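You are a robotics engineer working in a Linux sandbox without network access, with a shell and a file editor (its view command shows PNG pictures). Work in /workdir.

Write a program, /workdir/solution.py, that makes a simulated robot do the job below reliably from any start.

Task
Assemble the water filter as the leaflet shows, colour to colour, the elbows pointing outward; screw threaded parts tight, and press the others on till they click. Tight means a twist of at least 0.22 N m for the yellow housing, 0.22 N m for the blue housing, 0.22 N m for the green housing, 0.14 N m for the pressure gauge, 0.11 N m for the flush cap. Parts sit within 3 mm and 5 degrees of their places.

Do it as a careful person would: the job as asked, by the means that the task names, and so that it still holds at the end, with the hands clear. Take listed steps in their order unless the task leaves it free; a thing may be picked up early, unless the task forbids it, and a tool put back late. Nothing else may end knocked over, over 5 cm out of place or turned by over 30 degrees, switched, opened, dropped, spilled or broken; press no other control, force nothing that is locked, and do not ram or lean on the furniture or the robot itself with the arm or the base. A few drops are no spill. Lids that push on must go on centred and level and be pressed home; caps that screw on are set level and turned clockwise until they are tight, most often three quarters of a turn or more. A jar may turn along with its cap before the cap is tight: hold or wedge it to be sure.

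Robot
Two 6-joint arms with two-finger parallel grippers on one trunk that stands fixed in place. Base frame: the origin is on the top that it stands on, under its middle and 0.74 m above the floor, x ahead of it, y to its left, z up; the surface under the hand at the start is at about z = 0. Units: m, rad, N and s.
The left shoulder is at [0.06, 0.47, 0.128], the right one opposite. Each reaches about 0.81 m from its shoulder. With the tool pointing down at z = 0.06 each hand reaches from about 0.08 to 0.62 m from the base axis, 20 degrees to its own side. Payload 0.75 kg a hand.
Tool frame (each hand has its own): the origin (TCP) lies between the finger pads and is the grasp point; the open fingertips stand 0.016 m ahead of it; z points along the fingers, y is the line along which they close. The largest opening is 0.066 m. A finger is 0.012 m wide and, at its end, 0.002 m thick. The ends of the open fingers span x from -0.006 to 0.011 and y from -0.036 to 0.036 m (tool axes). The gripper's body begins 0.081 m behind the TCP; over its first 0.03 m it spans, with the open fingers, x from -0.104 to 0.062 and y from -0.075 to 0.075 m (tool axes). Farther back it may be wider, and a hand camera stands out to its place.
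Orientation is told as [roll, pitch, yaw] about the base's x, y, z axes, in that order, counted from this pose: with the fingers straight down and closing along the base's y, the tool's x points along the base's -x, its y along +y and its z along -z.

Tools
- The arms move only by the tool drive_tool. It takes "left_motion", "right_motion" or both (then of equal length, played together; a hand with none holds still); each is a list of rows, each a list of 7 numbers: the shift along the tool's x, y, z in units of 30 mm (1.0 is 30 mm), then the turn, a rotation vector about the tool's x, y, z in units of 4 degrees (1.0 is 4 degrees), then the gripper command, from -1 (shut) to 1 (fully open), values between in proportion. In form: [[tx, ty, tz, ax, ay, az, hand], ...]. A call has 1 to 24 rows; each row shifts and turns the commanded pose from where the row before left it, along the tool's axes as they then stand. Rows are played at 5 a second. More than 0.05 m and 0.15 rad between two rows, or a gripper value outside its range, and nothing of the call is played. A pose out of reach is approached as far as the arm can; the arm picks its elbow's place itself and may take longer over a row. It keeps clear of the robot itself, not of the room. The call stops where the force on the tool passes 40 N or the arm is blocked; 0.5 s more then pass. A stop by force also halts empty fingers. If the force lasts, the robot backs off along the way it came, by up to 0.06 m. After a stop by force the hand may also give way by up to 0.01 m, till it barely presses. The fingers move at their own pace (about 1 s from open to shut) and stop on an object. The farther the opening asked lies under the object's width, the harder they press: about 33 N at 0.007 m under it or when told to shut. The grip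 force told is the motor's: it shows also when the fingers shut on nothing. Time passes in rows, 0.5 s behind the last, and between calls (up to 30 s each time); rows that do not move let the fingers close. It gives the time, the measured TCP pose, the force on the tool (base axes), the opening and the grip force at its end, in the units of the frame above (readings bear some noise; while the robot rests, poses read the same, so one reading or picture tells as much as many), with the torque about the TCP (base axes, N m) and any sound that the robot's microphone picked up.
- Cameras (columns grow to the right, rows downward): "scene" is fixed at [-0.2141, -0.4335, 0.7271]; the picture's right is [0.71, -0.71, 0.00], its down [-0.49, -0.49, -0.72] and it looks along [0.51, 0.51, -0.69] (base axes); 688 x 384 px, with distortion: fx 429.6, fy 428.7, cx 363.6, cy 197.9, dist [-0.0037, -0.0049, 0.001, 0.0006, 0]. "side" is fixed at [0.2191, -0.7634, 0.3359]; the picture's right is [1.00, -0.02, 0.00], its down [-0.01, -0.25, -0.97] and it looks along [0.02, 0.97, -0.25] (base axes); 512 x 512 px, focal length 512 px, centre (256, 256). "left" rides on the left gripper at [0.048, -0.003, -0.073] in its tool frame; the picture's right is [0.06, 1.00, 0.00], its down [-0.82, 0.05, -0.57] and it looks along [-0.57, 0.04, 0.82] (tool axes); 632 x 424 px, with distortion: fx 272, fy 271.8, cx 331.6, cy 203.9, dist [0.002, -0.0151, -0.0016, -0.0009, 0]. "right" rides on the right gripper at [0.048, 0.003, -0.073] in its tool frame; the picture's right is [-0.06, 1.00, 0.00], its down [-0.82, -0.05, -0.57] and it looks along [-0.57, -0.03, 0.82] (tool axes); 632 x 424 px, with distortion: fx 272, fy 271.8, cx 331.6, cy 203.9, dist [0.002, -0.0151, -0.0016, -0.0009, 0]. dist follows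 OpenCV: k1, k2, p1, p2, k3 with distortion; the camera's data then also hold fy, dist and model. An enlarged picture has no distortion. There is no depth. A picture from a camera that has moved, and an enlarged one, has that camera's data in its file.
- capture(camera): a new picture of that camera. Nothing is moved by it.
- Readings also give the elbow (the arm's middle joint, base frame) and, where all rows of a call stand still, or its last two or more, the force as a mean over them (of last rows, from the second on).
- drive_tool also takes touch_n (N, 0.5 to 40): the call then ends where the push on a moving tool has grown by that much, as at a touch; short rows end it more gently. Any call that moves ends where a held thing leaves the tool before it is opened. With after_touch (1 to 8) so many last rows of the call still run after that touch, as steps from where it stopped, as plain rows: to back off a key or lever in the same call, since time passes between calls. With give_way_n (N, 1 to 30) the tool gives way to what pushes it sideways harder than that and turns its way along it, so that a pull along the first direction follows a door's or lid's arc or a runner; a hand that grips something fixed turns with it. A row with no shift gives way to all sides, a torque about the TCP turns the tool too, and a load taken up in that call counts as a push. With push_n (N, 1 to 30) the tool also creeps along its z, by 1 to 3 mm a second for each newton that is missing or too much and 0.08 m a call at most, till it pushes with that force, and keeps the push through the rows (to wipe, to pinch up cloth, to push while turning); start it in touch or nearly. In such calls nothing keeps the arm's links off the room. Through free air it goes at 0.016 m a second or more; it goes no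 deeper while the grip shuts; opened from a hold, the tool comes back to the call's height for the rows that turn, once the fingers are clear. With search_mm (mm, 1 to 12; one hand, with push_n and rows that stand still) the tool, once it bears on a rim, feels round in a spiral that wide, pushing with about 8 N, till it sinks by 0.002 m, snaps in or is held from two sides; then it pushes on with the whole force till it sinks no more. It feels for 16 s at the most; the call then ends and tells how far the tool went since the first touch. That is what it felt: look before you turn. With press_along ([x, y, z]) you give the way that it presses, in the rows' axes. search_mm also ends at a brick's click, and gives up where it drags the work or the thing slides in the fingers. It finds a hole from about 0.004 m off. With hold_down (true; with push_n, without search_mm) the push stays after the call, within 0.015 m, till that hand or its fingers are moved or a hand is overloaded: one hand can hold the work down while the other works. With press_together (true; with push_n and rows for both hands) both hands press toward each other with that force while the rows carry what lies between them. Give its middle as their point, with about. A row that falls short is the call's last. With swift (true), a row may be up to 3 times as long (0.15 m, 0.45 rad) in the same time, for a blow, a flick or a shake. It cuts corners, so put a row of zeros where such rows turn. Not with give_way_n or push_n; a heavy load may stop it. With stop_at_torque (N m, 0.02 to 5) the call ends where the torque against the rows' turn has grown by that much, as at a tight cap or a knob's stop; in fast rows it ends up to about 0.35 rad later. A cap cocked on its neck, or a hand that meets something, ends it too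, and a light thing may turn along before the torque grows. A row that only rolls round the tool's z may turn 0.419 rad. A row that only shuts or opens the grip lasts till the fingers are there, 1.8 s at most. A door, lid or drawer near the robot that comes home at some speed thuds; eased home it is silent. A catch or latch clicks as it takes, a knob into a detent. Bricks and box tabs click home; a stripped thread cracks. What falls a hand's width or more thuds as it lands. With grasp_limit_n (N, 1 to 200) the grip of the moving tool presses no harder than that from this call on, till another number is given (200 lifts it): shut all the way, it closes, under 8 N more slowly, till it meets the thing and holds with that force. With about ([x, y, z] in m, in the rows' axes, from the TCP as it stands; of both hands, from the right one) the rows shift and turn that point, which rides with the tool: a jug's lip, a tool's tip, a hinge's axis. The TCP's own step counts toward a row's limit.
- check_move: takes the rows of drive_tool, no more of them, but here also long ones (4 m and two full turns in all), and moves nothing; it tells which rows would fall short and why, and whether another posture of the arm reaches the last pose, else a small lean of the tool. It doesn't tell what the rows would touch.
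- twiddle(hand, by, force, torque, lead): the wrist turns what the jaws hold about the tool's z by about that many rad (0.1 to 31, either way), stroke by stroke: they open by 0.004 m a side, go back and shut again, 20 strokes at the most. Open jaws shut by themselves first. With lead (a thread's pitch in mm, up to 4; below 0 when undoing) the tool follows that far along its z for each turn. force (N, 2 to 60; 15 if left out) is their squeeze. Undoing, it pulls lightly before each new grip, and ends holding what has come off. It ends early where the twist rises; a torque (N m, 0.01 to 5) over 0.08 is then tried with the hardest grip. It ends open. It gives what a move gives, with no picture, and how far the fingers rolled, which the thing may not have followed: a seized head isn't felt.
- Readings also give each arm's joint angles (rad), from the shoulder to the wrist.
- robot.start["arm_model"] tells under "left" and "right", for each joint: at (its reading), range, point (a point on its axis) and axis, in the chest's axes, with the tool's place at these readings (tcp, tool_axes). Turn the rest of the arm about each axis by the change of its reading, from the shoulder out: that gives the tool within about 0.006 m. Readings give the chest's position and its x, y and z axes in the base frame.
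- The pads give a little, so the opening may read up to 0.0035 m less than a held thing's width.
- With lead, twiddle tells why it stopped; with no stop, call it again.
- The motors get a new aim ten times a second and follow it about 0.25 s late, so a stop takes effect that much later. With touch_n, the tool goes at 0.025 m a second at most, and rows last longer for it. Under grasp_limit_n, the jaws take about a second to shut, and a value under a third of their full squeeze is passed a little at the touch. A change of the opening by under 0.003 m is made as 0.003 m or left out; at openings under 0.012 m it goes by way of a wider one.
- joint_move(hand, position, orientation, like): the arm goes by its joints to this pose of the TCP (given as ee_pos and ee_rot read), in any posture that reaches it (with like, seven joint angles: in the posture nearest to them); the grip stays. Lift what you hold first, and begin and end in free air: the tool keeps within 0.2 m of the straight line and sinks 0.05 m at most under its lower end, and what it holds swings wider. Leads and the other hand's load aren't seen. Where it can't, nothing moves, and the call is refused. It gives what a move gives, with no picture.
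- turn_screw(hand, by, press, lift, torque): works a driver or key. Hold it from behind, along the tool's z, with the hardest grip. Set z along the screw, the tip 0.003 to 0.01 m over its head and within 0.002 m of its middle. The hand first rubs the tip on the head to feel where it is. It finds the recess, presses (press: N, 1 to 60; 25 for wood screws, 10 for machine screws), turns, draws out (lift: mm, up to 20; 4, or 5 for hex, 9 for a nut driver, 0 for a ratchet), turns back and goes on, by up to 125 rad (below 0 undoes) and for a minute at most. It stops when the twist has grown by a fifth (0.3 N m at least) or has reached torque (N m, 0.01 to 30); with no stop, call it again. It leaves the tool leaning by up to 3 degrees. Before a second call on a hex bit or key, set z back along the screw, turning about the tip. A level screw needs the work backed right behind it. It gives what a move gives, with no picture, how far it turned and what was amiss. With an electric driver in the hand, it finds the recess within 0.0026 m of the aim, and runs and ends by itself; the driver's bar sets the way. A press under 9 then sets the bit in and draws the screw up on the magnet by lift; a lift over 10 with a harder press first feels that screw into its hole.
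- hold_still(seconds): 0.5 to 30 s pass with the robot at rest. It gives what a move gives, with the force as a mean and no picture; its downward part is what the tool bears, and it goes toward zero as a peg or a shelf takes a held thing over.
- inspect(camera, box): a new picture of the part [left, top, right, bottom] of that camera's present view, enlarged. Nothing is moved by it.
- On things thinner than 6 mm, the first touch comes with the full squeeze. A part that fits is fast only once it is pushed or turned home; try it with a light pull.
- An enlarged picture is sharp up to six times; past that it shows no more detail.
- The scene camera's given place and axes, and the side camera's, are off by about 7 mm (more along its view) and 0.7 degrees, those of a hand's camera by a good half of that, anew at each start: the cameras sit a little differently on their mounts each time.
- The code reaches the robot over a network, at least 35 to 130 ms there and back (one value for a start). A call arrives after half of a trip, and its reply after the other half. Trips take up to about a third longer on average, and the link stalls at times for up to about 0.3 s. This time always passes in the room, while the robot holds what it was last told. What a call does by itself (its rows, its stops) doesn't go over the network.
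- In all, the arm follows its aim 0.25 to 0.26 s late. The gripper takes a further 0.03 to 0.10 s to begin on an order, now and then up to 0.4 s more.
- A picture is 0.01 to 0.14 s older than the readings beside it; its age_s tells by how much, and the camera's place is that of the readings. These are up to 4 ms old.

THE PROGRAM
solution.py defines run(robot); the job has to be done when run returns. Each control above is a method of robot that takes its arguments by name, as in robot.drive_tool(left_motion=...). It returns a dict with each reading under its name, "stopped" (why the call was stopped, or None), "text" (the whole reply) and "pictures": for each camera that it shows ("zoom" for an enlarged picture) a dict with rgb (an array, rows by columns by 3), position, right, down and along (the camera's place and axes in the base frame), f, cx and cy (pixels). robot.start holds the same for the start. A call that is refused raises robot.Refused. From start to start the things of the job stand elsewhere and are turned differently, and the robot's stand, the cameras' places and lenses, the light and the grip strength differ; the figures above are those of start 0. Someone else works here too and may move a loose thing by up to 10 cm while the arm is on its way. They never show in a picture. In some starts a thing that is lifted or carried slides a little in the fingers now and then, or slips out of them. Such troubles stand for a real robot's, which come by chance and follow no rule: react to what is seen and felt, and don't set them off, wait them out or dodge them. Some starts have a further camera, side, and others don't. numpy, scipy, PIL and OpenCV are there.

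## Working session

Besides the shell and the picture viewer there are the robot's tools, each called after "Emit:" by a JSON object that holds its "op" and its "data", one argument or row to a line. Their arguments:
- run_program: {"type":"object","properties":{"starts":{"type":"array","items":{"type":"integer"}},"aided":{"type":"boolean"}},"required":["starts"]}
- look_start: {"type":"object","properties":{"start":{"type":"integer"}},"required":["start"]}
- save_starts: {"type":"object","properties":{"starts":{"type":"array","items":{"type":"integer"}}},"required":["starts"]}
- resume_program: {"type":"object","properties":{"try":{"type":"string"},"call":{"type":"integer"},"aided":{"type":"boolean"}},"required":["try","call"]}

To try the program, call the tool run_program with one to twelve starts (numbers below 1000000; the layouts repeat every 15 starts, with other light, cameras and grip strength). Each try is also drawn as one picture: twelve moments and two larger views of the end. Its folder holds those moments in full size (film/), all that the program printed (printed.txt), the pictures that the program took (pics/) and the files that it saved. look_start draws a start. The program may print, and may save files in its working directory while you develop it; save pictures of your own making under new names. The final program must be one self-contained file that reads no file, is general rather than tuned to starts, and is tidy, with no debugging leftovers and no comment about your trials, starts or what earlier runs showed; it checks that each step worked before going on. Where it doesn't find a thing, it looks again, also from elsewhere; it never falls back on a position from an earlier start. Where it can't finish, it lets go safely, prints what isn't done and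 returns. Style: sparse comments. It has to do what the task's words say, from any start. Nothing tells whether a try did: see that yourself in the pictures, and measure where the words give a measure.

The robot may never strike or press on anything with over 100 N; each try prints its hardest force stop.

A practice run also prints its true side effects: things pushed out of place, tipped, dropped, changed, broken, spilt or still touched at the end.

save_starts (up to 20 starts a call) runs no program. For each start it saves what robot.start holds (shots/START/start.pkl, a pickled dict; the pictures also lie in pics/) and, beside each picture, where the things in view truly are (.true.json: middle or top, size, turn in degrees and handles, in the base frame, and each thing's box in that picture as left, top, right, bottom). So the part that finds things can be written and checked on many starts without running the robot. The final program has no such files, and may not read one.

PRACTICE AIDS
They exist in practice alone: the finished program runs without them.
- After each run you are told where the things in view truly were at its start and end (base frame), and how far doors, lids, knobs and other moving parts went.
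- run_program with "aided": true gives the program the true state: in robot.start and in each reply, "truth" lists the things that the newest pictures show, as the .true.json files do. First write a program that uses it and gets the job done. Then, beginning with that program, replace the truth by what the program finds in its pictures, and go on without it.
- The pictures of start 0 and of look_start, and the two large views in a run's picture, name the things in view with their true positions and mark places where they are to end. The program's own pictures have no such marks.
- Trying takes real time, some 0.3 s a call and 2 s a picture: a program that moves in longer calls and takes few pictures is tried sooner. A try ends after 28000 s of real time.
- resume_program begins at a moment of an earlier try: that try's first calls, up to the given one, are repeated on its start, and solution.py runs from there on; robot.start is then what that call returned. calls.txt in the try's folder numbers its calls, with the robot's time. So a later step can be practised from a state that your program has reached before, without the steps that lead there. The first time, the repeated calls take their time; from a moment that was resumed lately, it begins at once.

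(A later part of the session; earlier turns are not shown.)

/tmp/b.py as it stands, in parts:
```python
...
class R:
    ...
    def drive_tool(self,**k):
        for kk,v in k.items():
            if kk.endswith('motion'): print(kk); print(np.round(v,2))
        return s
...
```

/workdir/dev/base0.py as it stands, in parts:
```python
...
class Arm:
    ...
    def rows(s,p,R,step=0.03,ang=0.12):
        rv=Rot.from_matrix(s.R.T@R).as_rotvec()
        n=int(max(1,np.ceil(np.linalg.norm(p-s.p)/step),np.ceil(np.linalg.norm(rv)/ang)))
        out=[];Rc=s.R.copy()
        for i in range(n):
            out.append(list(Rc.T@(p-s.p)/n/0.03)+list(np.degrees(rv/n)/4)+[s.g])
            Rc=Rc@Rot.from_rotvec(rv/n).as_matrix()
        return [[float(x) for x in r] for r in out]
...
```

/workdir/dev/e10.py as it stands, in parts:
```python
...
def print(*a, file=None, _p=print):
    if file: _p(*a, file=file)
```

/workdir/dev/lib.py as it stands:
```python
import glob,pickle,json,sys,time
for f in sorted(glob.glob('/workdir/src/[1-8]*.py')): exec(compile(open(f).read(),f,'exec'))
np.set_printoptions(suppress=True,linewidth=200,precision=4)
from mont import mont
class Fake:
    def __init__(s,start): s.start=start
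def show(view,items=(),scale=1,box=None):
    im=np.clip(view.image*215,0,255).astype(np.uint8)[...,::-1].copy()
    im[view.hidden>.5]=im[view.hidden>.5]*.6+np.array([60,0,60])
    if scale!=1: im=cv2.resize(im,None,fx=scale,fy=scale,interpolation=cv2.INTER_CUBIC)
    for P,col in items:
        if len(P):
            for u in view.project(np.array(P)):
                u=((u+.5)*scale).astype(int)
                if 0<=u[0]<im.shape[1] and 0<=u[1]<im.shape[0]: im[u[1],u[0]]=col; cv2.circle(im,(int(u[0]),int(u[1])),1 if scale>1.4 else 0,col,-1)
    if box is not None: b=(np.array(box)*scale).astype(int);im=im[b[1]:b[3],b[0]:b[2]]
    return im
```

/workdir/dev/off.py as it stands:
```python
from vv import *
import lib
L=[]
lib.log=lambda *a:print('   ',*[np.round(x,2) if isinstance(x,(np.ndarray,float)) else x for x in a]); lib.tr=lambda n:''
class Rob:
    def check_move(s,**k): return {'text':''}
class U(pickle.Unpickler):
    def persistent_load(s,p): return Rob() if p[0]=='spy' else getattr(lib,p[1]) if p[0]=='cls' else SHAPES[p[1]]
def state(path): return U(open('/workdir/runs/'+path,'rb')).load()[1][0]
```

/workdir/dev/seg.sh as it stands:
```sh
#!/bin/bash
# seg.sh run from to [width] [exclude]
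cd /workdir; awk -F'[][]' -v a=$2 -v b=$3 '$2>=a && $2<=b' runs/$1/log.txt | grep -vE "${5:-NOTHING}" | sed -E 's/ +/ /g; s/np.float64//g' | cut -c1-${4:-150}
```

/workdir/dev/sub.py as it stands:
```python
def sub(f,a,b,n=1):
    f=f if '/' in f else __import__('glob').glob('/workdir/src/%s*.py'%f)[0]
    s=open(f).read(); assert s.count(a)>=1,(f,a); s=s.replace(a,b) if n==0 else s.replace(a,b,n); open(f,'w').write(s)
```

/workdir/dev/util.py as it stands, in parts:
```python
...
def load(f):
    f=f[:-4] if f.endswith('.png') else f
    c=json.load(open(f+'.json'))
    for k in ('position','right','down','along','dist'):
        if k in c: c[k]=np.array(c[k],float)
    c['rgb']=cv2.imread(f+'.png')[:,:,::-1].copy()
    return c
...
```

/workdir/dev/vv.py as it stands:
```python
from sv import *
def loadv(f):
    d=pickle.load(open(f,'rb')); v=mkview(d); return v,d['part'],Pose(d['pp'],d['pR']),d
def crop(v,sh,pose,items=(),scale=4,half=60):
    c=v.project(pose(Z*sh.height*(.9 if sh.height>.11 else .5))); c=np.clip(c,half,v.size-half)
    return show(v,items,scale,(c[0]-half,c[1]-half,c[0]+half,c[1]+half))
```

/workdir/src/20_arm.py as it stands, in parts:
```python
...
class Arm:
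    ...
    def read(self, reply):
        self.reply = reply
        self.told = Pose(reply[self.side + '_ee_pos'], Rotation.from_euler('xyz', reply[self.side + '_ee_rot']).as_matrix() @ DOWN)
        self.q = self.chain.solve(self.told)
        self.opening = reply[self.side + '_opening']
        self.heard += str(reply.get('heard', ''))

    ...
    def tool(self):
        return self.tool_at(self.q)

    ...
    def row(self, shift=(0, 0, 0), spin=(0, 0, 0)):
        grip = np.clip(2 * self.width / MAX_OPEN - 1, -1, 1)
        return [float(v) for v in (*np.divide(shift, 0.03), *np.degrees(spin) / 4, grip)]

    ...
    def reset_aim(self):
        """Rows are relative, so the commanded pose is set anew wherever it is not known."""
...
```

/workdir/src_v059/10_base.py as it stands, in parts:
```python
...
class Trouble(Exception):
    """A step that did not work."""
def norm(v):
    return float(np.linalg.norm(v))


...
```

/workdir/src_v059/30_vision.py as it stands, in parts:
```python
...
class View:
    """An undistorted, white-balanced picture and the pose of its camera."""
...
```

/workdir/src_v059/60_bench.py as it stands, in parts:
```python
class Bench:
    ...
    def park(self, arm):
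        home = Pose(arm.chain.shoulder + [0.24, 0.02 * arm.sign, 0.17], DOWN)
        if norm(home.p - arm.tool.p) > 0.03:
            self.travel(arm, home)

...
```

```bash
cd /workdir; cat runs/065_start39/log.txt; cat runs/064_start39/log.txt | head -20; head -30 runs/060_start39/log.txt | cut -c1-250; python3 - <<'E'
import pickle,glob
for f in sorted(glob.glob('shots/*/start.pkl'), key=lambda s:int(s.split('/')[1])):
    s=pickle.load(open(f,'rb')); print(f.split('/')[1], s['right_joint angles'], s['right_ee_pos'], s['left_joint angles'], s['left_ee_pos'])
E
```

```text
[1] [1.12 0.72 0.45 0.   2.17 1.12] [1.121, 0.747, 0.0, 0.461, 0.003, 2.164, 1.115] 1.1 [-1.52 -3.   16.65] [0.2692, -0.0353, 0.2201]
[2] [1.12 0.51 0.8  0.   1.85 1.12] [1.121, 0.546, 0.0, 0.792, 0.005, 1.862, 1.115] 2.2 [-1.21 -2.79 16.87] [0.2709, -0.0312, 0.2228]
[1] [1.12 0.59 0.7  0.   1.87 1.12] [1.121, 0.944, 0.0, 0.033, 0.002, 2.21, 1.117] 1.3 [ -7.05 -13.97   1.6 ]
[2] [1.12 0.43 1.   0.   1.73 1.12] [1.121, 0.944, 0.0, 0.033, 0.002, 2.21, 1.117] 2.4 [-20.03 -40.9   -5.27]
[3] [1.12 0.43 1.   0.   1.73 1.12] [1.121, 0.944, 0.0, 0.033, 0.002, 2.21, 1.117] 3.2 [-20.03 -40.9   -5.27]
[4] [1.12 0.21 1.4  0.   1.55 1.12] [1.121, 0.944, 0.0, 0.033, 0.002, 2.21, 1.117] 4.4 [-44.17 -91.01 -26.14]
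[4]     drive_tool stopped in row 21 (right hand): the arm was blocked; the commanded pose is now the measured one stopped in row 21 (right hand): the arm was blocked; the commanded pose is now the measured one
[5] TROUBLE seal ring on the yellow neck the hand was stopped [([0.469, 0.162, 0.029], -97.0, 0), ([0.459, 0.074, 0.029], -97.0, 0), ([0.449, -0.013, 0.029], -97.0, 0)]
[85] manifold [ 1.38  0.13 -0.01 -0.   -0.    0.07] 11 [-1.37 -0.13  0.55  0.    0.    0.  ]
[85] leaflet 0.47 [0.55 0.   0.  ] -0.12
[85] found seal ring 0.68 [468. 162.  27.]
[85] found seal ring 0.65 [458.  74.  27.]
[85] found seal ring 0.58 [448. -12.  27.]
[85] found yellow cartridge 0.87 [434. 334.   0.]
[85] found blue cartridge 0.82 [522. 296.   0.]
[85] found green cartridge 0.92 [402. 262.   0.]
[85] found yellow housing 0.79 [ 412. -270.    0.]
[85] found blue housing 0.78 [ 422. -120.    0.]
[85] found green housing 0.83 [ 326. -212.    0.]
[85] found vent cap 0.75 [ 264. -246.    0.]
[85] found vent cap 0.73 [ 216. -288.    0.]
[85] found vent cap 0.66 [ 140. -118.    0.]
[85] found flush cap 0.89 [224. 434.   0.]
[85] found pressure gauge 0.91 [178. 256.   0.]
[85] found tap grip 0.73 [138. 166.   0.]
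[85] found orange elbow 0.81 [322. 254.   0.]
[85] found teal elbow 0.78 [346. 354.   0.]
[85] saved
[85] STEP seal ring on the yellow neck
[85]    direct 2.45 [(np.float64(1.41), 'left', 0), (np.float64(1.41), 'left', 0), (np.float64(1.87), 'left', 0.15), (np.float64(1.87), 'left', 0.15)]
[85]    plan 2.45 left 0 [311.11 132.13  35.45]
[91]    see [-0.21 -0.94 -1.57 -0.    0.    0.  ] 89 0.86
[92]       lower [ 6.46  0.81 -3.33] [ -6.5   14.28 -15.21  -7.13  -6.78  -5.82]
[93]       lower [ 2.32  2.07 -3.45] [-4.58  3.45  5.33 -2.89 -9.76 -0.91]
[94]       lower [-2.06 -3.62  5.47] [ 3.81 -8.52 -2.83  9.64  3.29  3.68]
[95]       lower [-1.21 -2.9   5.51] [ 3.72 -7.79 -4.28  4.48  4.19 -0.37]
0 [1.122, 0.831, 0.0, 0.274, 0.0, 2.056, 1.117] [0.2881, 0.0037, 0.2214] [0.36, -0.344, 0.0, 1.826, -0.002, 1.674, 0.358] [0.2953, 0.3819, 0.2577]
1 [0.002, -0.066, 0.0, 1.733, -0.002, 1.491, 0.002] [0.3952, -0.4698, 0.2032] [0.621, -0.237, 0.0, 1.412, -0.002, 1.981, 0.621] [0.2725, 0.3182, 0.3497]
2 [0.002, -0.066, 0.0, 1.733, -0.003, 1.491, 0.002] [0.395, -0.4698, 0.2024] [0.028, -0.305, 0.0, 1.543, -0.003, 1.916, 0.028] [0.308, 0.4638, 0.3307]
3 [0.0, -0.066, 0.0, 1.733, -0.002, 1.491, -0.003] [0.3953, -0.4706, 0.203] [0.442, -0.351, 0.0, 1.513, 0.002, 1.991, 0.44] [0.2642, 0.3733, 0.3493]
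4 [0.002, -0.066, 0.0, 1.733, 0.002, 1.491, -0.003] [0.3952, -0.4688, 0.2029] [0.346, -0.377, 0.0, 1.819, -0.002, 1.714, 0.344] [0.2856, 0.3892, 0.2682]
5 [0.0, -0.066, 0.0, 1.735, -0.003, 1.491, -0.003] [0.3947, -0.4705, 0.2025] [0.44, -0.215, 0.0, 1.62, -0.002, 1.749, 0.438] [0.3204, 0.3476, 0.2834]
6 [0.0, -0.066, 0.0, 1.733, -0.003, 1.491, -0.002] [0.3955, -0.471, 0.2031] [0.281, -0.335, 0.0, 1.644, -0.002, 1.845, 0.279] [0.2951, 0.4025, 0.3087]
7 [0.002, -0.068, 0.0, 1.735, 0.003, 1.491, 0.002] [0.3947, -0.4691, 0.2026] [0.508, -0.202, 0.0, 1.461, 0.002, 1.895, 0.508] [0.3052, 0.3329, 0.3262]
8 [1.121, 0.84, 0.0, 0.253, 0.002, 2.065, 1.117] [0.2893, 0.0035, 0.222] [0.494, -0.22, 0.0, 1.538, -0.002, 1.84, 0.49] [0.3069, 0.3377, 0.3091]
9 [0.0, -0.066, 0.0, 1.731, 0.002, 1.491, -0.003] [0.3955, -0.4697, 0.2033] [0.344, -0.384, 0.0, 1.822, -0.002, 1.714, 0.342] [0.2844, 0.3902, 0.2681]
10 [-0.002, -0.066, 0.0, 1.735, -0.002, 1.491, -0.003] [0.3948, -0.4711, 0.2027] [0.106, -0.164, 0.0, 1.665, 0.002, 1.655, 0.106] [0.3646, 0.4369, 0.2549]
11 [0.002, -0.066, 0.0, 1.733, 0.003, 1.491, -0.003] [0.3949, -0.469, 0.2028] [-0.049, -0.318, 0.0, 1.752, 0.002, 1.723, -0.049] [0.3169, 0.4821, 0.2725]
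12 [0.003, -0.066, 0.0, 1.735, -0.002, 1.491, -0.003] [0.3949, -0.4698, 0.2024] [0.007, -0.084, 0.0, 1.388, 0.002, 1.855, 0.007] [0.3803, 0.4671, 0.3115]
13 [0.002, -0.066, 0.0, 1.733, -0.002, 1.489, 0.003] [0.3952, -0.4697, 0.2029] [0.176, -0.213, 0.0, 1.499, -0.002, 1.869, 0.175] [0.3359, 0.4214, 0.318]
14 [0.0, -0.066, 0.0, 1.733, -0.003, 1.491, 0.0] [0.3949, -0.4704, 0.2028] [0.166, -0.279, 0.0, 1.641, 0.0, 1.792, 0.166] [0.322, 0.4265, 0.2953]
22 [1.122, 0.878, 0.0, 0.183, 0.002, 2.096, 1.117] [0.289, 0.0052, 0.2208] [0.384, -0.176, 0.0, 1.494, 0.002, 1.838, 0.384] [0.3323, 0.3595, 0.3091]
39 [1.122, 0.876, 0.0, 0.185, 0.002, 2.098, 1.117] [0.2887, 0.0049, 0.2204] [0.496, -0.33, 0.0, 1.703, -0.002, 1.78, 0.496] [0.2807, 0.3507, 0.2901]
```

```bash
cd /workdir; for d in runs/063*; do echo == $d; grep -E "DROP seal|LANDED|study.*|stray seal|TROUBLE seal|FAILED|DONE" $d/log.txt | awk -F'[][]' '$2<900' | sed -E 's/ +/ /g; s/np.float64//g' | cut -c1-260 | head -14; done; grep -n "NECK\b\|DECK\b\|RACK\b" src/30_vision.py | head
```

```text
== runs/063_start31
[105] DROP seal ring [([0.312, 0.039, 0.092], -152.0, 0)]
[108] LANDED [([0.311, 0.132, 0.038], 0), ([0.312, 0.04, 0.038], 0), ([0.418, -0.07, 0.029], 0)]
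[108] TROUBLE seal ring on the blue neck dropped [([0.312, 0.04, 0.038], -144.0, 0)]
[154] stray seal ring 0.59 [314. 40. 35.59]
[167] study [(105, 0.76), (87, 0.64), (86, 0.6), (82, 0.58), (81, 0.57)] [312.93 41.99 37.68] 15.3 [([0.311, 0.132, 0.038], -141.0, 0), ([0.312, 0.04, 0.038], -144.0, 0), ([0.418, -0.07, 0.029], -91.0, 0)]
[179] TROUBLE seal ring on the blue neck the hand was stopped [([0.31, 0.045, 0.038], -143.0, 0)]
[225] stray seal ring 0.58 [312. 44. 35.58]
[237] study [(109, 0.8), (92, 0.66), (85, 0.6), (82, 0.59), (77, 0.55)] [311.9 45.42 41.28] 10.47 [([0.308, 0.136, 0.038], -140.0, 0), ([0.31, 0.045, 0.038], -143.0, 0), ([0.418, -0.07, 0.029], -91.0, 0)]
[247] TROUBLE seal ring on the blue neck the hand was stopped [([0.306, 0.053, 0.038], -142.0, 0)]
[296] stray seal ring 0.63 [308. 54. 35.57]
[307] study [(112, 0.83), (90, 0.63), (87, 0.63), (88, 0.61), (83, 0.61)] [307.06 54.73 38.56] 16.09 [([0.301, 0.144, 0.038], -138.0, 0), ([0.306, 0.053, 0.038], -142.0, 0), ([0.418, -0.07, 0.029], -91.0, 0)]
[317] TROUBLE seal ring on the blue neck the hand was stopped [([0.305, 0.057, 0.038], -142.0, 0)]
[366] stray seal ring 0.6 [306. 58. 35.57]
[378] study [(106, 0.8), (94, 0.66), (82, 0.6), (82, 0.59), (83, 0.58)] [305.39 58.29 38.27] 17.12 [([0.299, 0.148, 0.038], -137.0, 0), ([0.305, 0.057, 0.038], -142.0, 0), ([0.418, -0.07, 0.029], -91.0, 0)]
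== runs/063_start34
[111] DROP seal ring [([0.313, 0.039, 0.095], -155.0, 0)]
[114] LANDED [([0.312, 0.131, 0.038], 0), ([0.312, 0.04, 0.038], 0), ([0.436, -0.052, 0.029], 0)]
[114] TROUBLE seal ring on the blue neck dropped [([0.312, 0.04, 0.038], -155.0, 0)]
[164] stray seal ring 0.49 [318. 38. 34.17]
[175] study [(102, 0.73), (86, 0.61), (85, 0.6), (82, 0.57), (79, 0.55)] [315.92 38.26 35.34] 15.08 [([0.312, 0.131, 0.038], -140.0, 0), ([0.312, 0.04, 0.038], -155.0, 0), ([0.436, -0.052, 0.029], -93.0, 0)]
[184] TROUBLE seal ring on the blue neck it is not where it was [([0.312, 0.04, 0.038], -155.0, 0)]
[231] stray seal ring 0.52 [318. 36. 34.17]
[244] study [(99, 0.71), (88, 0.61), (87, 0.61), (86, 0.6), (84, 0.6)] [315.74 37.76 35.34] 14.5 [([0.312, 0.131, 0.038], -140.0, 0), ([0.312, 0.04, 0.038], -155.0, 0), ([0.436, -0.052, 0.029], -93.0, 0)]
[251] TROUBLE seal ring on the blue neck the fingers missed it [([0.313, 0.041, 0.038], -157.0, 0)]
[302] stray seal ring 0.6 [318. 36. 34.17]
[314] study [(92, 0.66), (87, 0.62), (81, 0.56), (73, 0.51), (72, 0.5)] [317.09 39.13 36.81] 16.93 [([0.312, 0.131, 0.038], -140.0, 0), ([0.313, 0.041, 0.038], -157.0, 0), ([0.436, -0.052, 0.029], -93.0, 0)]
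[325] TROUBLE seal ring on the blue neck the hand was stopped [([0.312, 0.045, 0.038], -157.0, 0)]
[373] stray seal ring 0.56 [316. 42. 34.16]
[385] study [(101, 0.74), (89, 0.63), (87, 0.6), (75, 0.52), (68, 0.47)] [316.1 42.82 35.27] 14.21 [([0.309, 0.136, 0.038], -139.0, 0), ([0.312, 0.045, 0.038], -157.0, 0), ([0.436, -0.052, 0.029], -93.0, 0)]
== runs/063_start35
[134] DROP seal ring [([0.321, -0.05, 0.107], -28.0, 0)]
[137] LANDED [([0.312, 0.132, 0.038], 0), ([0.312, 0.04, 0.038], 0), ([0.324, -0.052, 0.047], 19)]
[137] TROUBLE seal ring on the green neck dropped [([0.324, -0.052, 0.047], -29.0, 19)]
[186] stray seal ring 0.4 [322. -46. 36.3]
[197] study [(127, 0.88), (122, 0.92), (123, 0.89), (112, 0.86), (94, 0.68)] [323.24 -46.29 46.57] 18.54 [([0.312, 0.132, 0.038], -152.0, 0), ([0.312, 0.04, 0.038], -158.0, 0), ([0.324, -0.052, 0.047], -29.0, 19)]
[204] TROUBLE seal ring on the green neck the fingers missed it [([0.324, -0.052, 0.047], -29.0, 19)]
[249] stray seal ring 0.45 [322. -42. 36.3]
[260] study [(123, 0.9), (126, 0.88), (112, 0.88), (115, 0.83), (66, 0.48)] [323.53 -46.33 46.84] 18.7 [([0.312, 0.132, 0.038], -152.0, 0), ([0.312, 0.04, 0.038], -158.0, 0), ([0.324, -0.052, 0.047], -29.0, 19)]
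[269] TROUBLE seal ring on the green neck the fingers missed it [([0.324, -0.052, 0.047], -29.0, 19)]
[318] stray seal ring 0.43 [322. -46. 36.3]
[328] study [(127, 0.89), (120, 0.88), (116, 0.89), (111, 0.85), (102, 0.75)] [323.28 -45.82 46.16] 18.38 [([0.312, 0.132, 0.038], -152.0, 0), ([0.312, 0.04, 0.038], -158.0, 0), ([0.324, -0.052, 0.047], -29.0, 19)]
[335] TROUBLE seal ring on the green neck the fingers missed it [([0.322, -0.053, 0.047], -23.0, 19)]
[386] stray seal ring 0.39 [322. -46. 36.3]
[399] study [(125, 0.91), (126, 0.88), (120, 0.88), (109, 0.86), (95, 0.68)] [321.59 -48.06 46.72] 18.55 [([0.312, 0.132, 0.038], -152.0, 0), ([0.312, 0.04, 0.038], -158.0, 0), ([0.322, -0.053, 0.047], -23.0, 19)]
== runs/063_start39
[5] TROUBLE seal ring on the yellow neck the hand was stopped [([0.469, 0.162, 0.029], -97.0, 0), ([0.459, 0.074, 0.029], -97.0, 0), ([0.449, -0.013, 0.029], -97.0, 0)]
[7] TROUBLE seal ring on the yellow neck the hand was stopped [([0.469, 0.162, 0.029], -97.0, 0), ([0.459, 0.074, 0.029], -97.0, 0), ([0.449, -0.013, 0.029], -97.0, 0)]
[9] TROUBLE seal ring on the yellow neck the hand was stopped [([0.469, 0.162, 0.029], -97.0, 0), ([0.459, 0.074, 0.029], -97.0, 0), ([0.449, -0.013, 0.029], -97.0, 0)]
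[11] TROUBLE seal ring on the yellow neck the hand was stopped [([0.469, 0.162, 0.029], -97.0, 0), ([0.459, 0.074, 0.029], -97.0, 0), ([0.449, -0.013, 0.029], -97.0, 0)]
[13] TROUBLE seal ring on the yellow neck the hand was stopped [([0.469, 0.162, 0.029], -97.0, 0), ([0.459, 0.074, 0.029], -97.0, 0), ([0.449, -0.013, 0.029], -97.0, 0)]
[125] DROP seal ring [([0.386, 0.0, 0.109], -128.0, 2)]
[128] LANDED [([0.469, 0.162, 0.029], 0), ([0.312, 0.133, 0.038], 0), ([0.393, 0.007, 0.002], 0)]
[128] TROUBLE seal ring on the blue neck dropped [([0.393, 0.007, 0.002], -130.0, 0)]
[175] stray seal ring 0.6 [394. 6. 0.]
[189] study [(139, 1.0), (134, 0.99), (135, 0.94), (119, 0.84), (115, 0.8)] [391.81 7.16 0.76] 0.22 [([0.469, 0.162, 0.029], -96.0, 0), ([0.312, 0.133, 0.038], -144.0, 0), ([0.393, 0.007, 0.002], -130.0, 0)]
[314] LANDED [([0.404, 0.069, 0.016], 90)]
[375] study [(232, 0.79), (215, 0.8), (195, 0.67), (177, 0.61), (158, 0.54)] [401.95 68.21 13.98] 90.0 [([0.404, 0.069, 0.016], 163.0, 90)]
[728] LANDED [([0.359, -0.159, 0.027], 90)]
[790] study [(135, 0.72), (138, 0.7), (128, 0.6), (106, 0.62), (98, 0.53)] [ 362.65 -158.28 25.05] 90.0 [([0.359, -0.159, 0.027], -57.0, 90)]
188:DECK, RACK, NECK = 0.036, 0.027, 0.0135
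193:    DISCS.circle((*_place, DECK), 0.0339, _colour, 'white', 64)
195:    DISCS.circle((*_place, DECK), 0.0139, _colour, 'white', 32)
206:    spots = np.array([(x, y, DECK) for x in (-0.048, -0.040, 0.030) for y in np.linspace(-0.14, 0.14, 29)])
216:    spots = {c: [view.on_level(p, DECK) for p in blobs(view.classes[c], 60)] for c in ('blue', 'green')}
222:                fit = Fit(view, lambda eye: DISCS, guess, [0.01] * 3 + [0.05] * 3, (14, 10, 7, 4, 2), guess((0, 0, DECK)))
```

```bash
cd /workdir; cat src/30_vision.py
```

```text
# Colours relative to the manifold's white.
COLOURS = {'yellow': [(0.97, 0.80, 0.26), (0.80, 0.58, 0.15)], 'orange': [(0.92, 0.46, 0.19), (0.75, 0.31, 0.11)],
           'red': [(0.85, 0.17, 0.16), (0.55, 0.09, 0.07)], 'green': [(0.22, 0.60, 0.35), (0.18, 0.42, 0.19)],
           'teal': [(0.17, 0.62, 0.62), (0.18, 0.45, 0.40)], 'blue': [(0.20, 0.40, 0.73), (0.20, 0.30, 0.46)],
           'wood': [(0.91, 0.72, 0.47), (0.62, 0.45, 0.28)], 'plain': [(1, 1, 1), (0.8, 0.74, 0.68)]}
# What gloss or shade may make of a colour.
AKIN = {'red': 'orange', 'orange': 'red', 'green': 'teal', 'teal': 'green', 'grey': 'black'}
HUES = unit(np.array([c for pair in COLOURS.values() for c in pair], np.float32))


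def ramp(value, low, high):
    return np.clip((value - low) / (high - low), 0, 1)


def classify(rgb):
    """How much each colour of an array belongs to each named class."""
    near = unit(rgb + np.float32(0.004)) @ HUES.T
    weight = np.exp((near - near.max(-1, keepdims=True)) * 260)
    share = (weight[..., ::2] + weight[..., 1::2]) / weight.sum(-1, keepdims=True)
    level = rgb.max(-1)
    vivid = ramp(level - rgb.min(-1), 0.07, 0.13)
    black = (1 - ramp(level, 0.24, 0.34)) * (1 - vivid)
    out = {name: share[..., i] * (1 - black) for i, name in enumerate(COLOURS)}
    out.update(black=black, white=out['plain'] * ramp(level, 0.56, 0.70), grey=out['plain'] * (1 - ramp(level, 0.60, 0.74)))
    return out


class View:
    """An undistorted, white-balanced picture and the pose of its camera."""

    def __init__(self, picture, white=None):
        self.size = np.array(picture['rgb'].shape[1::-1])
        self.focal = np.array([picture['f'], picture.get('fy', picture['f'])])
        self.centre = np.array([picture['cx'], picture['cy']]) - 0.5
        image = picture['rgb'].astype(np.float32)
        if 'dist' in picture:
            K = np.array([[self.focal[0], 0, self.centre[0]], [0, self.focal[1], self.centre[1]], [0, 0, 1]])
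            maps = cv2.initUndistortRectifyMap(K, np.array(picture['dist'], float), None, K, tuple(self.size), cv2.CV_32FC1)
            image = np.maximum(cv2.remap(image, *maps, cv2.INTER_CUBIC, borderMode=cv2.BORDER_REPLICATE), 0)
        self.raw = image
        self.balance(self.guess_white() if white is None else white)
        axes = np.array([picture[k] for k in ('right', 'down', 'along')]).T
        self.pose = Pose(picture['position'], Rotation.from_matrix(axes).as_matrix())
        self.hidden = np.zeros(image.shape[:2], np.float32)

    def guess_white(self):
        pixels = self.raw[::3, ::3].reshape(-1, 3)
        return np.median(pixels[pixels.min(1) >= np.percentile(pixels.min(1), 98)], 0)

    def balance(self, white):
        self.white = np.array(white, np.float32)
        self.image = self.raw / self.white
        self._classes = None

    @property
    def classes(self):
        if self._classes is None:
            self._classes = {name: np.uint8(255 * layer) for name, layer in classify(cv2.GaussianBlur(self.image, (0, 0), 0.7)).items()}
        return self._classes

    def project(self, points):
        local = (points - self.pose.p) @ self.pose.R
        return self.centre + self.focal * local[..., :2] / np.maximum(local[..., 2:], 0.004)

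    def on_level(self, pixels, height):
        flat = (np.asarray(pixels, float) - self.centre) / self.focal
        rays = np.concatenate([flat, np.ones(flat.shape[:-1] + (1,))], -1) @ self.pose.R.T
        return self.pose.p + rays * (height - self.pose.p[2]) / np.minimum(rays[..., 2:], -0.02)

    def sample(self, layer, pixels, outside=0.0):
        grid = pixels.reshape(len(pixels), -1, 2).astype(np.float32)
        found = cv2.remap(layer, grid[..., 0], grid[..., 1], cv2.INTER_LINEAR, borderValue=(outside,) * 3)
        return found.reshape(pixels.shape[:-1] + layer.shape[2:])

    def free(self, pixels):
        return self.sample(self.hidden, pixels, 1.0) < 0.5

    def hide(self, points, margin=2):
        hull = cv2.convexHull(np.clip(self.project(points), -9000, 9000).astype(np.int32))
        cv2.fillConvexPoly(self.hidden, hull, 1.0)
        if margin:
            cv2.polylines(self.hidden, [hull], True, 1.0, 2 * margin)


class Outline:
    """Points on edges of a body, with each edge's direction, its outer side and the colours on both sides."""

    def __init__(self, rough=0.0):
        self.rough = rough
        self.points, self.along, self.outward, self.inner, self.outer = [], [], [], [], []

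    def add(self, points, along, outward, inner, outer=None, keep=None):
        keep = np.ones(len(points), bool) if keep is None else keep
        for store, value in ((self.points, points), (self.along, along), (self.outward, outward)):
            store.extend(np.broadcast_to(value, points.shape)[keep])
        self.inner += [inner] * int(keep.sum())
        self.outer += [outer] * int(keep.sum())
        return self

    def circle(self, centre, radius, inner, outer=None, count=48):
        out = heading(np.arange(count) * 2 * np.pi / count)
        return self.add(np.asarray(centre) + radius * out, np.cross(Z, out), out, inner, outer)


def find_edges(view, outline, pose, reach):
    """Searches across the predicted edges; gives body points, found pixels, normals and the number looked for."""
    if not outline.points:
        return np.zeros((0, 3)), np.zeros((0, 2)), np.zeros((0, 2)), 0
    points = np.array(outline.points)
    pixels = view.project(pose(points))
    along = unit(view.project(pose(points + 1e-4 * np.array(outline.along))) - pixels)
    normals = along[:, ::-1] * [1, -1]
    out = view.project(pose(points + 1e-4 * np.array(outline.outward))) - pixels
    normals *= np.where((out * normals).sum(1) < 0, -1, 1)[:, None]
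    steps = np.arange(-reach - 3, reach + 3.1, 0.5)
    track = pixels[:, None] + steps[:, None] * normals[:, None]
    profile, free = view.sample(view.image, track), view.free(track)
    before, after = (profile[:, :-12] + profile[:, 2:-10]) / 2, (profile[:, 12:] + profile[:, 10:-2]) / 2
    inner, outer = classify(before), classify(after)
    for side in (inner, outer):
        side.update({name: side[name] + side[other] for name, other in AKIN.items()})
    gain = after.sum(2) / (before.sum(2) + 0.01)
    inner['hole'], outer['hole'] = ramp(gain, 1.25, 1.7), 0 * gain
    inner['dial'], outer['dial'] = inner['plain'], ramp(gain, 0.85, 1)
    match = np.zeros(before.shape[:2])
    for i, (a, b) in enumerate(zip(outline.inner, outline.outer)):
        match[i] = inner[a][i] * (outer[b][i] if b else 1 - outer[a][i] * (0.5 if a == 'grey' else 1))
    change = after - before
    contrast = np.linalg.norm(change, axis=2)
    slope = ((profile[:, 8:-4] - profile[:, 4:-8]) * unit(change)).sum(2)
    valid = free[:, :-12] & free[:, 12:] & (match > 0.35) & (contrast > 0.09) & (slope > 0.3 * contrast)
    score = valid * match * np.sqrt(np.maximum(slope, 0)) * (1 - 0.4 * np.abs(steps[6:-6]) / (reach + 1))
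    best, rows = score.argmax(1), np.arange(len(points))
    window = best[:, None] + np.arange(1, 12)
    rise = np.maximum((np.diff(profile[rows[:, None], window], axis=1) * change[rows, best][:, None]).sum(2), 0) ** 2 + 1e-12
    offset = (rise * (steps[window[:, 1:]] - 0.25)).sum(1) / rise.sum(1)
    found = score[rows, best] > 0
    visible = free[:, len(steps) // 2 - 5] & free[:, len(steps) // 2 + 5]
    return points[found], (pixels + offset[:, None] * normals)[found], normals[found], int(visible.sum())


class Fit:
    """A body's pose found from its edges. Twists are about the pivot, spread is the guess's uncertainty."""

    def __init__(self, view, shape, guess, spread, reaches=(8, 4, 2), pivot=None, axes=np.eye(3), start=None):
        pivot = guess.p if pivot is None else pivot
        to_body = guess.inv @ Pose(pivot)
        prior = np.kron(np.eye(2), axes.T) / np.array(spread)[:, None]
        frame, home = (start or guess) @ to_body, Pose(pivot)
        self.count, self.share, self.information = 0, 0.0, np.zeros((6, 6))
        for reach in reaches:
            pose = frame @ to_body.inv
            outline = shape(pose.inv(view.pose.p))
            points, pixels, normals, self.wanted = find_edges(view, outline, pose, reach)
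            slack = outline.rough * view.focal[0] / norm(frame.p - view.pose.p) if outline.rough else 0
            if len(points) < 6:
                self.count, self.share = 0, 0.0
                break
            for scale in np.hypot(np.geomspace(reach / 2, max(0.35, reach / 8), 5), slack):
                world = (frame @ to_body.inv)(points)
                miss = ((pixels - view.project(world)) * normals).sum(1)
                local = (world - view.pose.p) @ view.pose.R
                gain = normals * view.focal / local[:, 2:]
                pull = np.c_[gain, -(gain * local[:, :2]).sum(1) / local[:, 2]] @ view.pose.R.T
                J = np.c_[pull, np.cross(world - frame.p, pull)]
                weight = 1 / (1 + (miss / scale) ** 2) ** 1.5 / max(scale, 0.6) ** 2
                # Blur and glare shift all edges outward or inward alike, which says nothing of the distance.
                common = weight / (weight.sum() + 4)
                pulls = (J - common @ J) * weight[:, None]
                self.information = pulls.T @ J
                step = np.linalg.solve(self.information + prior.T @ prior, pulls.T @ miss - prior.T @ prior @ frame.minus(home))
                frame = frame.nudged(step)
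            miss -= J @ step
            self.count = int((np.abs(miss - np.clip(common @ miss, -0.5, 0.5)) < 0.9 + slack).sum())
            self.share = self.count / max(self.wanted, len(points))
        self.pose = frame @ to_body.inv
        self.merit = self.count - 1.5 * norm(prior @ frame.minus(home)) ** 2


def best_fit(view, shape, guess, spread, twists, **options):
    """Fits from several first guesses and keeps the likeliest."""
    fits = [Fit(view, shape, guess, spread, (12, 6, 3, 2), start=guess.nudged(twist), **options) for twist in twists]
    return max(fits, key=lambda fit: fit.merit)


DECK, RACK, NECK = 0.036, 0.027, 0.0135
NECKS = {'yellow': (0, 0.092), 'blue': (0, 0), 'green': (0, -0.092)}
PORTS = {'orange': (-0.072, 0.124), 'black': (-0.072, 0.062), 'white': (-0.072, 0), 'grey': (-0.072, -0.062), 'teal': (-0.072, -0.124)}
DISCS = Outline()
for _colour, _place in NECKS.items():
    DISCS.circle((*_place, DECK), 0.0339, _colour, 'white', 64)
for _colour, _place in PORTS.items():
    DISCS.circle((*_place, DECK), 0.0139, _colour, 'white', 32)


def blobs(layer, least):
    mask = cv2.morphologyEx((layer > 127).astype(np.uint8), cv2.MORPH_CLOSE, np.ones((5, 5), np.uint8))
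    hulls = [cv2.convexHull(c) for c in cv2.findContours(mask, cv2.RETR_EXTERNAL, cv2.CHAIN_APPROX_SIMPLE)[0]]
    moments = [m for m in map(cv2.moments, hulls) if m['m00'] >= least]
    return [(m['m10'] / m['m00'], m['m01'] / m['m00']) for m in moments]


def balance_on_deck(view, manifold):
    spots = np.array([(x, y, DECK) for x in (-0.048, -0.040, 0.030) for y in np.linspace(-0.14, 0.14, 29)])
    pixels = view.project(manifold(spots))
    seen = view.sample(view.raw, pixels)[view.free(pixels)]
    seen = seen[np.abs(unit(seen / view.white) - 3 ** -0.5).max(1) < 0.08]
    if len(seen) >= 12:
        view.balance(np.median(seen[seen.sum(1) >= 0.8 * np.percentile(seen.sum(1), 80)], 0))


def search_manifold(view):
    """Finds the manifold anywhere in a picture from its blue and green discs."""
    spots = {c: [view.on_level(p, DECK) for p in blobs(view.classes[c], 60)] for c in ('blue', 'green')}
    best = None
    for blue in spots['blue']:
        for green in spots['green']:
            if abs(norm(blue - green) - 0.092) < 0.025:
                guess = Pose(blue * [1, 1, 0], turn(Z * (bearing(blue - green) - np.pi / 2)))
                fit = Fit(view, lambda eye: DISCS, guess, [0.01] * 3 + [0.05] * 3, (14, 10, 7, 4, 2), guess((0, 0, DECK)))
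                if fit.count > 70 and fit.share > 0.3 and (best is None or fit.count > best.count):
                    best = fit
    return best and best.pose


class Calibration:
    """Finds the manifold's place, the joints' offsets and the cameras' mounts from views of the manifold."""
    ARM_SPREAD = np.array([0.03, 0.015, 0.015, 0.05, 0.04, 0.05] + [0.0045] * 3 + [0.008] * 3)

    def __init__(self, arms):
        self.arms, self.manifold, self.views = list(arms), None, []
        self.mounts = [arm.mount for arm in self.arms]
        self.values = np.zeros((len(self.arms), 12))

    def add(self, arm, camera, information):
        """camera: its pose in the manifold's frame."""
        noise = np.linalg.inv(information + np.eye(6)) + np.diag([0.0005] * 3 + [0.0015] * 3) ** 2
        self.views.append((self.arms.index(arm), arm.q.copy(), camera, np.linalg.cholesky(np.linalg.inv(noise)).T))
        for _ in range(3):
            self.improve()

    def improve(self):
        size = 4 + self.values.size
        weights = np.r_[1, 1, 1 / 0.003, 1, np.tile(1 / self.ARM_SPREAD, len(self.arms))]
        rows, misses = [np.diag(weights)], [-weights * np.r_[0, 0, self.manifold.p[2], 0, self.values.ravel()]]
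        for index, q, seen, root in self.views:
            arm = self.arms[index]
            tool, seen = arm.chain.pose(q + arm.offsets), self.manifold @ seen
            camera = tool @ arm.mount
            J = np.zeros((6, size))
            J[:3, :3], J[:, 3] = -np.eye(3), -np.r_[np.cross(Z, seen.p - self.manifold.p), Z]
            J[:, 4 + 12 * index:16 + 12 * index] = np.c_[arm.chain.jacobian(q + arm.offsets, camera.p), np.kron(np.eye(2), tool.R)]
            miss = root @ seen.minus(camera)
            trust = 1 / np.sqrt(1 + miss @ miss / 100)
            rows.append(trust * root @ J)
            misses.append(trust * miss)
        step = np.linalg.lstsq(np.concatenate(rows), np.concatenate(misses), rcond=None)[0]
        self.manifold = self.manifold.nudged(np.r_[step[:3], 0, 0, step[3]])
        self.values += step[4:].reshape(self.values.shape)
        for arm, mount, values in zip(self.arms, self.mounts, self.values):
            arm.offsets, arm.mount = values[:6].copy(), mount.nudged(values[6:])
```

```bash
cd /workdir; for f in runs/0[3-6]*/log.txt; do case $f in *063*|*062*) continue;; esac; grep -nE "left the tool|leaves the tool|not in the fingers|thud" $f | head -3 | sed -E "s|^|$(dirname $f | cut -d/ -f2) |; s/ +/ /g" | cut -c1-220; done | head -50
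```

```text
037_start6 37:[699] drive_tool stopped in row 1 (left hand): the held thing left the tool; the commanded pose is now the measured one stopped in row 1 (left hand): the held thing left the tool; the commanded pose is now 
038_start6 157:[834] drive_tool stopped in row 3 (left hand): the held thing left the tool; the commanded pose is now the measured one stopped in row 3 (left hand): the held thing left the tool; the commanded pose is now
043_start17 566:[970] drive_tool stopped in row 6 (left hand): the held thing left the tool; the commanded pose is now the measured one stopped in row 6 (left hand): the held thing left the tool; the commanded pose is no
050_start24 500:[1050] drive_tool stopped in row 3 (left hand): the held thing left the tool; the commanded pose is now the measured one stopped in row 3 (left hand): the held thing left the tool; the commanded pose is n
050_start25 436:[734] drive_tool stopped in row 9 (right hand): the held thing left the tool; the commanded pose is now the measured one stopped in row 9 (right hand): the held thing left the tool; the commanded pose is 
```

```bash
cd /workdir; dev/seg.sh 043_start17 950 975 170; echo; dev/seg.sh 050_start24 1035 1055 170; echo;  dev/seg.sh 050_start25 715 738 170; grep -l "MOVED" runs/06[0]*/log.txt; grep -hE "TROUBLE" runs/05[5-9]*/log.txt runs/060*/log.txt runs/059*/printed.txt | cut -c1-140
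```

```text
[950] lower [-1.28 -1.15 -0.51] [ 3.23 1.87 -0.98 1.43 -1.27 -0.07]
[951] lower [0.02 0.33 0.78] [ 1.76 0.38 -3.27 -3.86 6.38 0.37]
[952] touch [-0.3 -0.88 6.34] [-0.5 -0.1 2.2] [([0.24, 0.102, 0.057], 98.0, 3)]
[953] push 4 0 0 [-0.83 -0.54 -0.44] [ 0.99 -0.86 10.32] [([0.24, 0.102, 0.052], 98.0, 4)]
[954] push 9 0 0 [-0.87 -0.36 -0.72] [ 1.96 -2.3 14.4 ] [([0.24, 0.102, 0.052], 99.0, 4)]
[955] drive_tool heard: snap
[955] push 14 0 0 [-1.5 -0.75 -1.92] [ 3.96 -4.42 18.82] snap [([0.239, 0.102, 0.051], 99.0, 1)]
[959] seated [ -0.75 -0.52 0.87 -0. -0. 136.41] 68 0.47 [([0.239, 0.102, 0.051], 99.0, 0)]
[959] END tap grip True [([0.239, 0.102, 0.051], 99.0, 0)]
[959] saved
[959] STEP orange elbow
[959] direct 1.62 [((0.92), 'left', 0.3), ((1.72), 'left', 0.45), ((2.39), 'left', 0.15), ((2.49), 'left', 0.45)]
[959] plan 1.62 left 0.3 [238.32 163.68 35.03]
[962] see [ 1.88 -0.43 -2.05 0. 0. -157.1 ] 133 0.76
[963] lower [-1.09 -0.66 -0.46] [-0.07 1.34 0.58 5.65 1.57 3.01]
[964] see [-0.25 -0.12 -0.58 0. 0. -8.68] 117 0.67
[965] lower [-1.14 -1.47 0.16] [ 2.77 3.24 -4.8 3.26 7.11 7.86]
[966] lower [-0.17 0.81 0.12] [-1.24 -3.93 5.83 -0.32 -4.64 -2.37]
[967] shut 22.0 [-0.5 0. -1.55 0. 0.68 -0.88]
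[969] in hand [-0.34 0. 0.08 3.46 -6.42 5.13] 78 0.67
[970] MOVED orange elbow [0.464, 0.341, 0.01] 95 by 128.78 hand 203.84
[970] drive_tool stopped in row 6 (left hand): the held thing left the tool; the commanded pose is now the measured one stopped in row 6 (left hand): the held thing left 
[971] TROUBLE orange elbow the hand was stopped [([0.464, 0.341, 0.01], -164.0, 95)]

[1035] tighten 0.04 0.19 31.99
[1036] tighten 0.06 0.38 41.28
[1040] seated [-0.09 -0.44 -2.11 -0. 0. 0. ] 35 0.36 []
[1040] END flush cap []
[1040] saved
[1040] STEP pressure gauge
[1040] direct 1.72 [(1.71, 'left', 0.15), (1.71, 'right', 0.15), (1.77, 'left', 0.3), (1.77, 'right', 0.3)]
[1040] plan 1.72 left 0.15 [239.15 39.9 35.47]
[1043] see [-1.43 -0.49 -0.74 -0. -0. -0. ] 80 0.54
[1044] lower [-2.37 -2.8 2.14] [16.01 -9.61 1.29 -3.66 -3.95 18.54]
[1045] lower [-0.93 -1.83 1.37] [ 3.19 -1.04 -5.09 7.04 4.96 -4.21]
[1046] see [ 0.05 -0.11 -0.46 -0. -0. -0. ] 81 0.54
[1047] lower [-1.14 -1.64 1.73] [ 5.26 -3.01 -4.82 3.9 6.8 -2.6 ]
[1048] lower [ 0.15 0.79 -0.89] [-4.33 1.8 2. 4.23 -1.86 -1.57]
[1049] shut 38.5 [ 0.02 0. -0.12 0. -0.89 -0. ]
[1050] drive_tool stopped in row 3 (left hand): the held thing left the tool; the commanded pose is now the measured one stopped in row 3 (left hand): the held thing left
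[1051] TROUBLE pressure gauge the hand was stopped [([0.177, 0.254, 0.016], -72.0, 0)]

[715] turned True 0.27 [-1.17 0.78 0.61] []
[717] tighten 0.02 0.25 -1.52
[718] tighten 0.03 0.22 -0.77
[719] tighten 0.04 0.25 3.5
[720] tighten 0.06 0.25 11.05
[721] tighten 0.08 0.31 -1.73
[722] tighten 0.09 0.18 2.09
[723] tighten 0.1 0.3 -0.7
[724] tighten 0.12 0.23 6.13
[725] tighten 0.14 0.27 10.67
[726] tighten 0.15 0.27 5.15
[730] lower [-0.24 -1.28 0.34] [ 0.78 -4.3 6.13 -3.69 -1.59 2.72]
[731] lower [-0.05 1.47 -0.11] [ 3.82 6.67 -10.26 -6.82 8.86 10.25]
[732] lower [0.45 0.89 0.78] [-2.45 -1.04 -1.05 5.66 -3.72 -6.94]
[734] drive_tool stopped in row 9 (right hand): the held thing left the tool; the commanded pose is now the measured one stopped in row 9 (right hand): the held thing lef
[735] TROUBLE flush cap the hand was stopped []
runs/060_start30/log.txt
runs/060_start31/log.txt
runs/060_start32/log.txt
runs/060_start33/log.txt
runs/060_start34/log.txt
runs/060_start35/log.txt
runs/060_start36/log.txt
runs/060_start37/log.txt
runs/060_start38/log.txt
runs/060_start39/log.txt
[470] TROUBLE vent cap on the blue housing its seat is not where it was [([0.344, 0.009, 0.197], -75.0, 0)]
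[158] TROUBLE seal ring on the green neck the fingers missed it [([0.427, -0.055, 0.029], -94.0, 0)]
[337] TROUBLE yellow housing it does not screw down tight [([0.311, 0.134, 0.103], 127.0, 0)]
[402] TROUBLE yellow housing it does not screw down tight [([0.311, 0.134, 0.103], 126.0, 0)]
[5] TROUBLE seal ring on the yellow neck the hand was stopped [([0.469, 0.162, 0.029], -97.0, 0), ([0.459, 0.074, 0.029], -97.0, 0), ([0.449
[805] TROUBLE tap grip it is not where it was [([0.163, 0.241, 0.015], -11.0, 0)]
```

```bash
cd /workdir/dev; cat > p1.py <<'E'
from sub import sub
sub('20', """            # An all but straight elbow has to be bent firmly, or it may fold the wrong way.
            self.aim += (0.7 - self.aim[2]) * np.array([0, -0.5, 1, 0, -0.5, 0])
""", """            # With the wrist at its stop, an all but straight elbow can only fold the right way.
            self.aim += (0.45 - self.aim[2]) * np.array([0, -0.6, 1, 0, 0, 0])
            self.aim[4] = self.chain.range[4, 1] - 0.03
""")
sub('20', """        for i in range(0, len(rows), 24):
            reply = self.robot.drive_tool(**{self.side + '_motion': rows[i:i + 24]}, **options)
            self.read(reply)
            if reply['stopped'] or 'out of reach' in reply['text']:
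                self.reset_aim()
                if reply['stopped'] and 'torque grew' not in reply['stopped']:
                    raise Trouble('the hand was stopped')
                return False
        return True
""", """        return all(self.drive(rows[i:i + 24], **options) for i in range(0, len(rows), 24))

    def drive(self, rows, **options):
        reply = self.robot.drive_tool(**{self.side + '_motion': rows}, **options)
        self.read(reply)
        if not reply['stopped'] and 'out of reach' not in reply['text']:
            return True
        self.reset_aim()
        if reply['stopped'] and 'torque grew' not in reply['stopped']:
            # Such a stop also resets the commanded pose of the other arm.
            self.partner.read(self.reply)
            self.partner.reset_aim()
            raise Trouble('the hand was stopped')
        return False
""")
sub('20', """        self.read(self.robot.drive_tool(**{self.side + '_motion': [self.row()] * wait}, grasp_limit_n=limit))
        return self.opening
""", """        self.drive([self.row()] * wait, grasp_limit_n=limit)
""")
sub('20', "        self.mount = None\n", "        self.mount = self.white = self.partner = None\n")
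sub('60', """        for arm in self.arms:
            arm.mount = arm.told.inv @ View(robot.start['pictures'][arm.side]).pose
            arm.white = None
""", """        for arm, partner in zip(self.arms, self.arms[::-1]):
            arm.mount, arm.partner = arm.told.inv @ View(robot.start['pictures'][arm.side]).pose, partner
""")
sub('60', """        for other in self.arms:
            if other is not arm:
                self.park(other)
""", """        self.park(arm.partner)
""")
sub('20', """        aims, last, run = [], self.q, np.zeros(6)
""", """        aims, last, run = [], self.q, np.zeros(6)
        self.leads = np.clip(self.leads, -0.05, 0.05)
""")
sub('60', """        if norm(goal.p - arm.tool.p) > 0.008:
            raise""", """        if norm(goal.p - arm.tool.p) > 0.008:
            arm.start_over()
            raise""")
sub('20', """        self.read(robot.start)
        self.leads = np.array([-self.FRICTION, self.FRICTION])
        self.reset_aim()
""", """        self.read(robot.start)
        self.start_over()

    def start_over(self):
        self.leads = np.array([-self.FRICTION, self.FRICTION])
        self.reset_aim()
""")
E
python3 p1.py; grep -n "jaws(" ../src/*.py | grep -v "^\S*\s*\(self\.\)\?arm.jaws" ; grep -n "wait" ../src/*.py; cd ..; python3 - <<'E'
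import sys,glob; sys.path.insert(0,'dev')
import os; os.chdir('dev')
from off import *
mx=np.zeros(6)
for f in glob.glob('/workdir/runs/060_*/state_*.pkl'):
    j=state(f.split('runs/')[1])
    for a in j.bench.arms: mx=np.maximum(mx,np.abs(a.leads).max(0))
print(mx)
E
```

```text
../src/20_arm.py:223:    def jaws(self, width, limit=200, wait=1):
../src/20_arm.py:223:    def jaws(self, width, limit=200, wait=1):
../src/20_arm.py:225:        self.drive([self.row()] * wait, grasp_limit_n=limit)
[0.0191 0.043  0.0525 0.0169 0.0252 0.0222]
```

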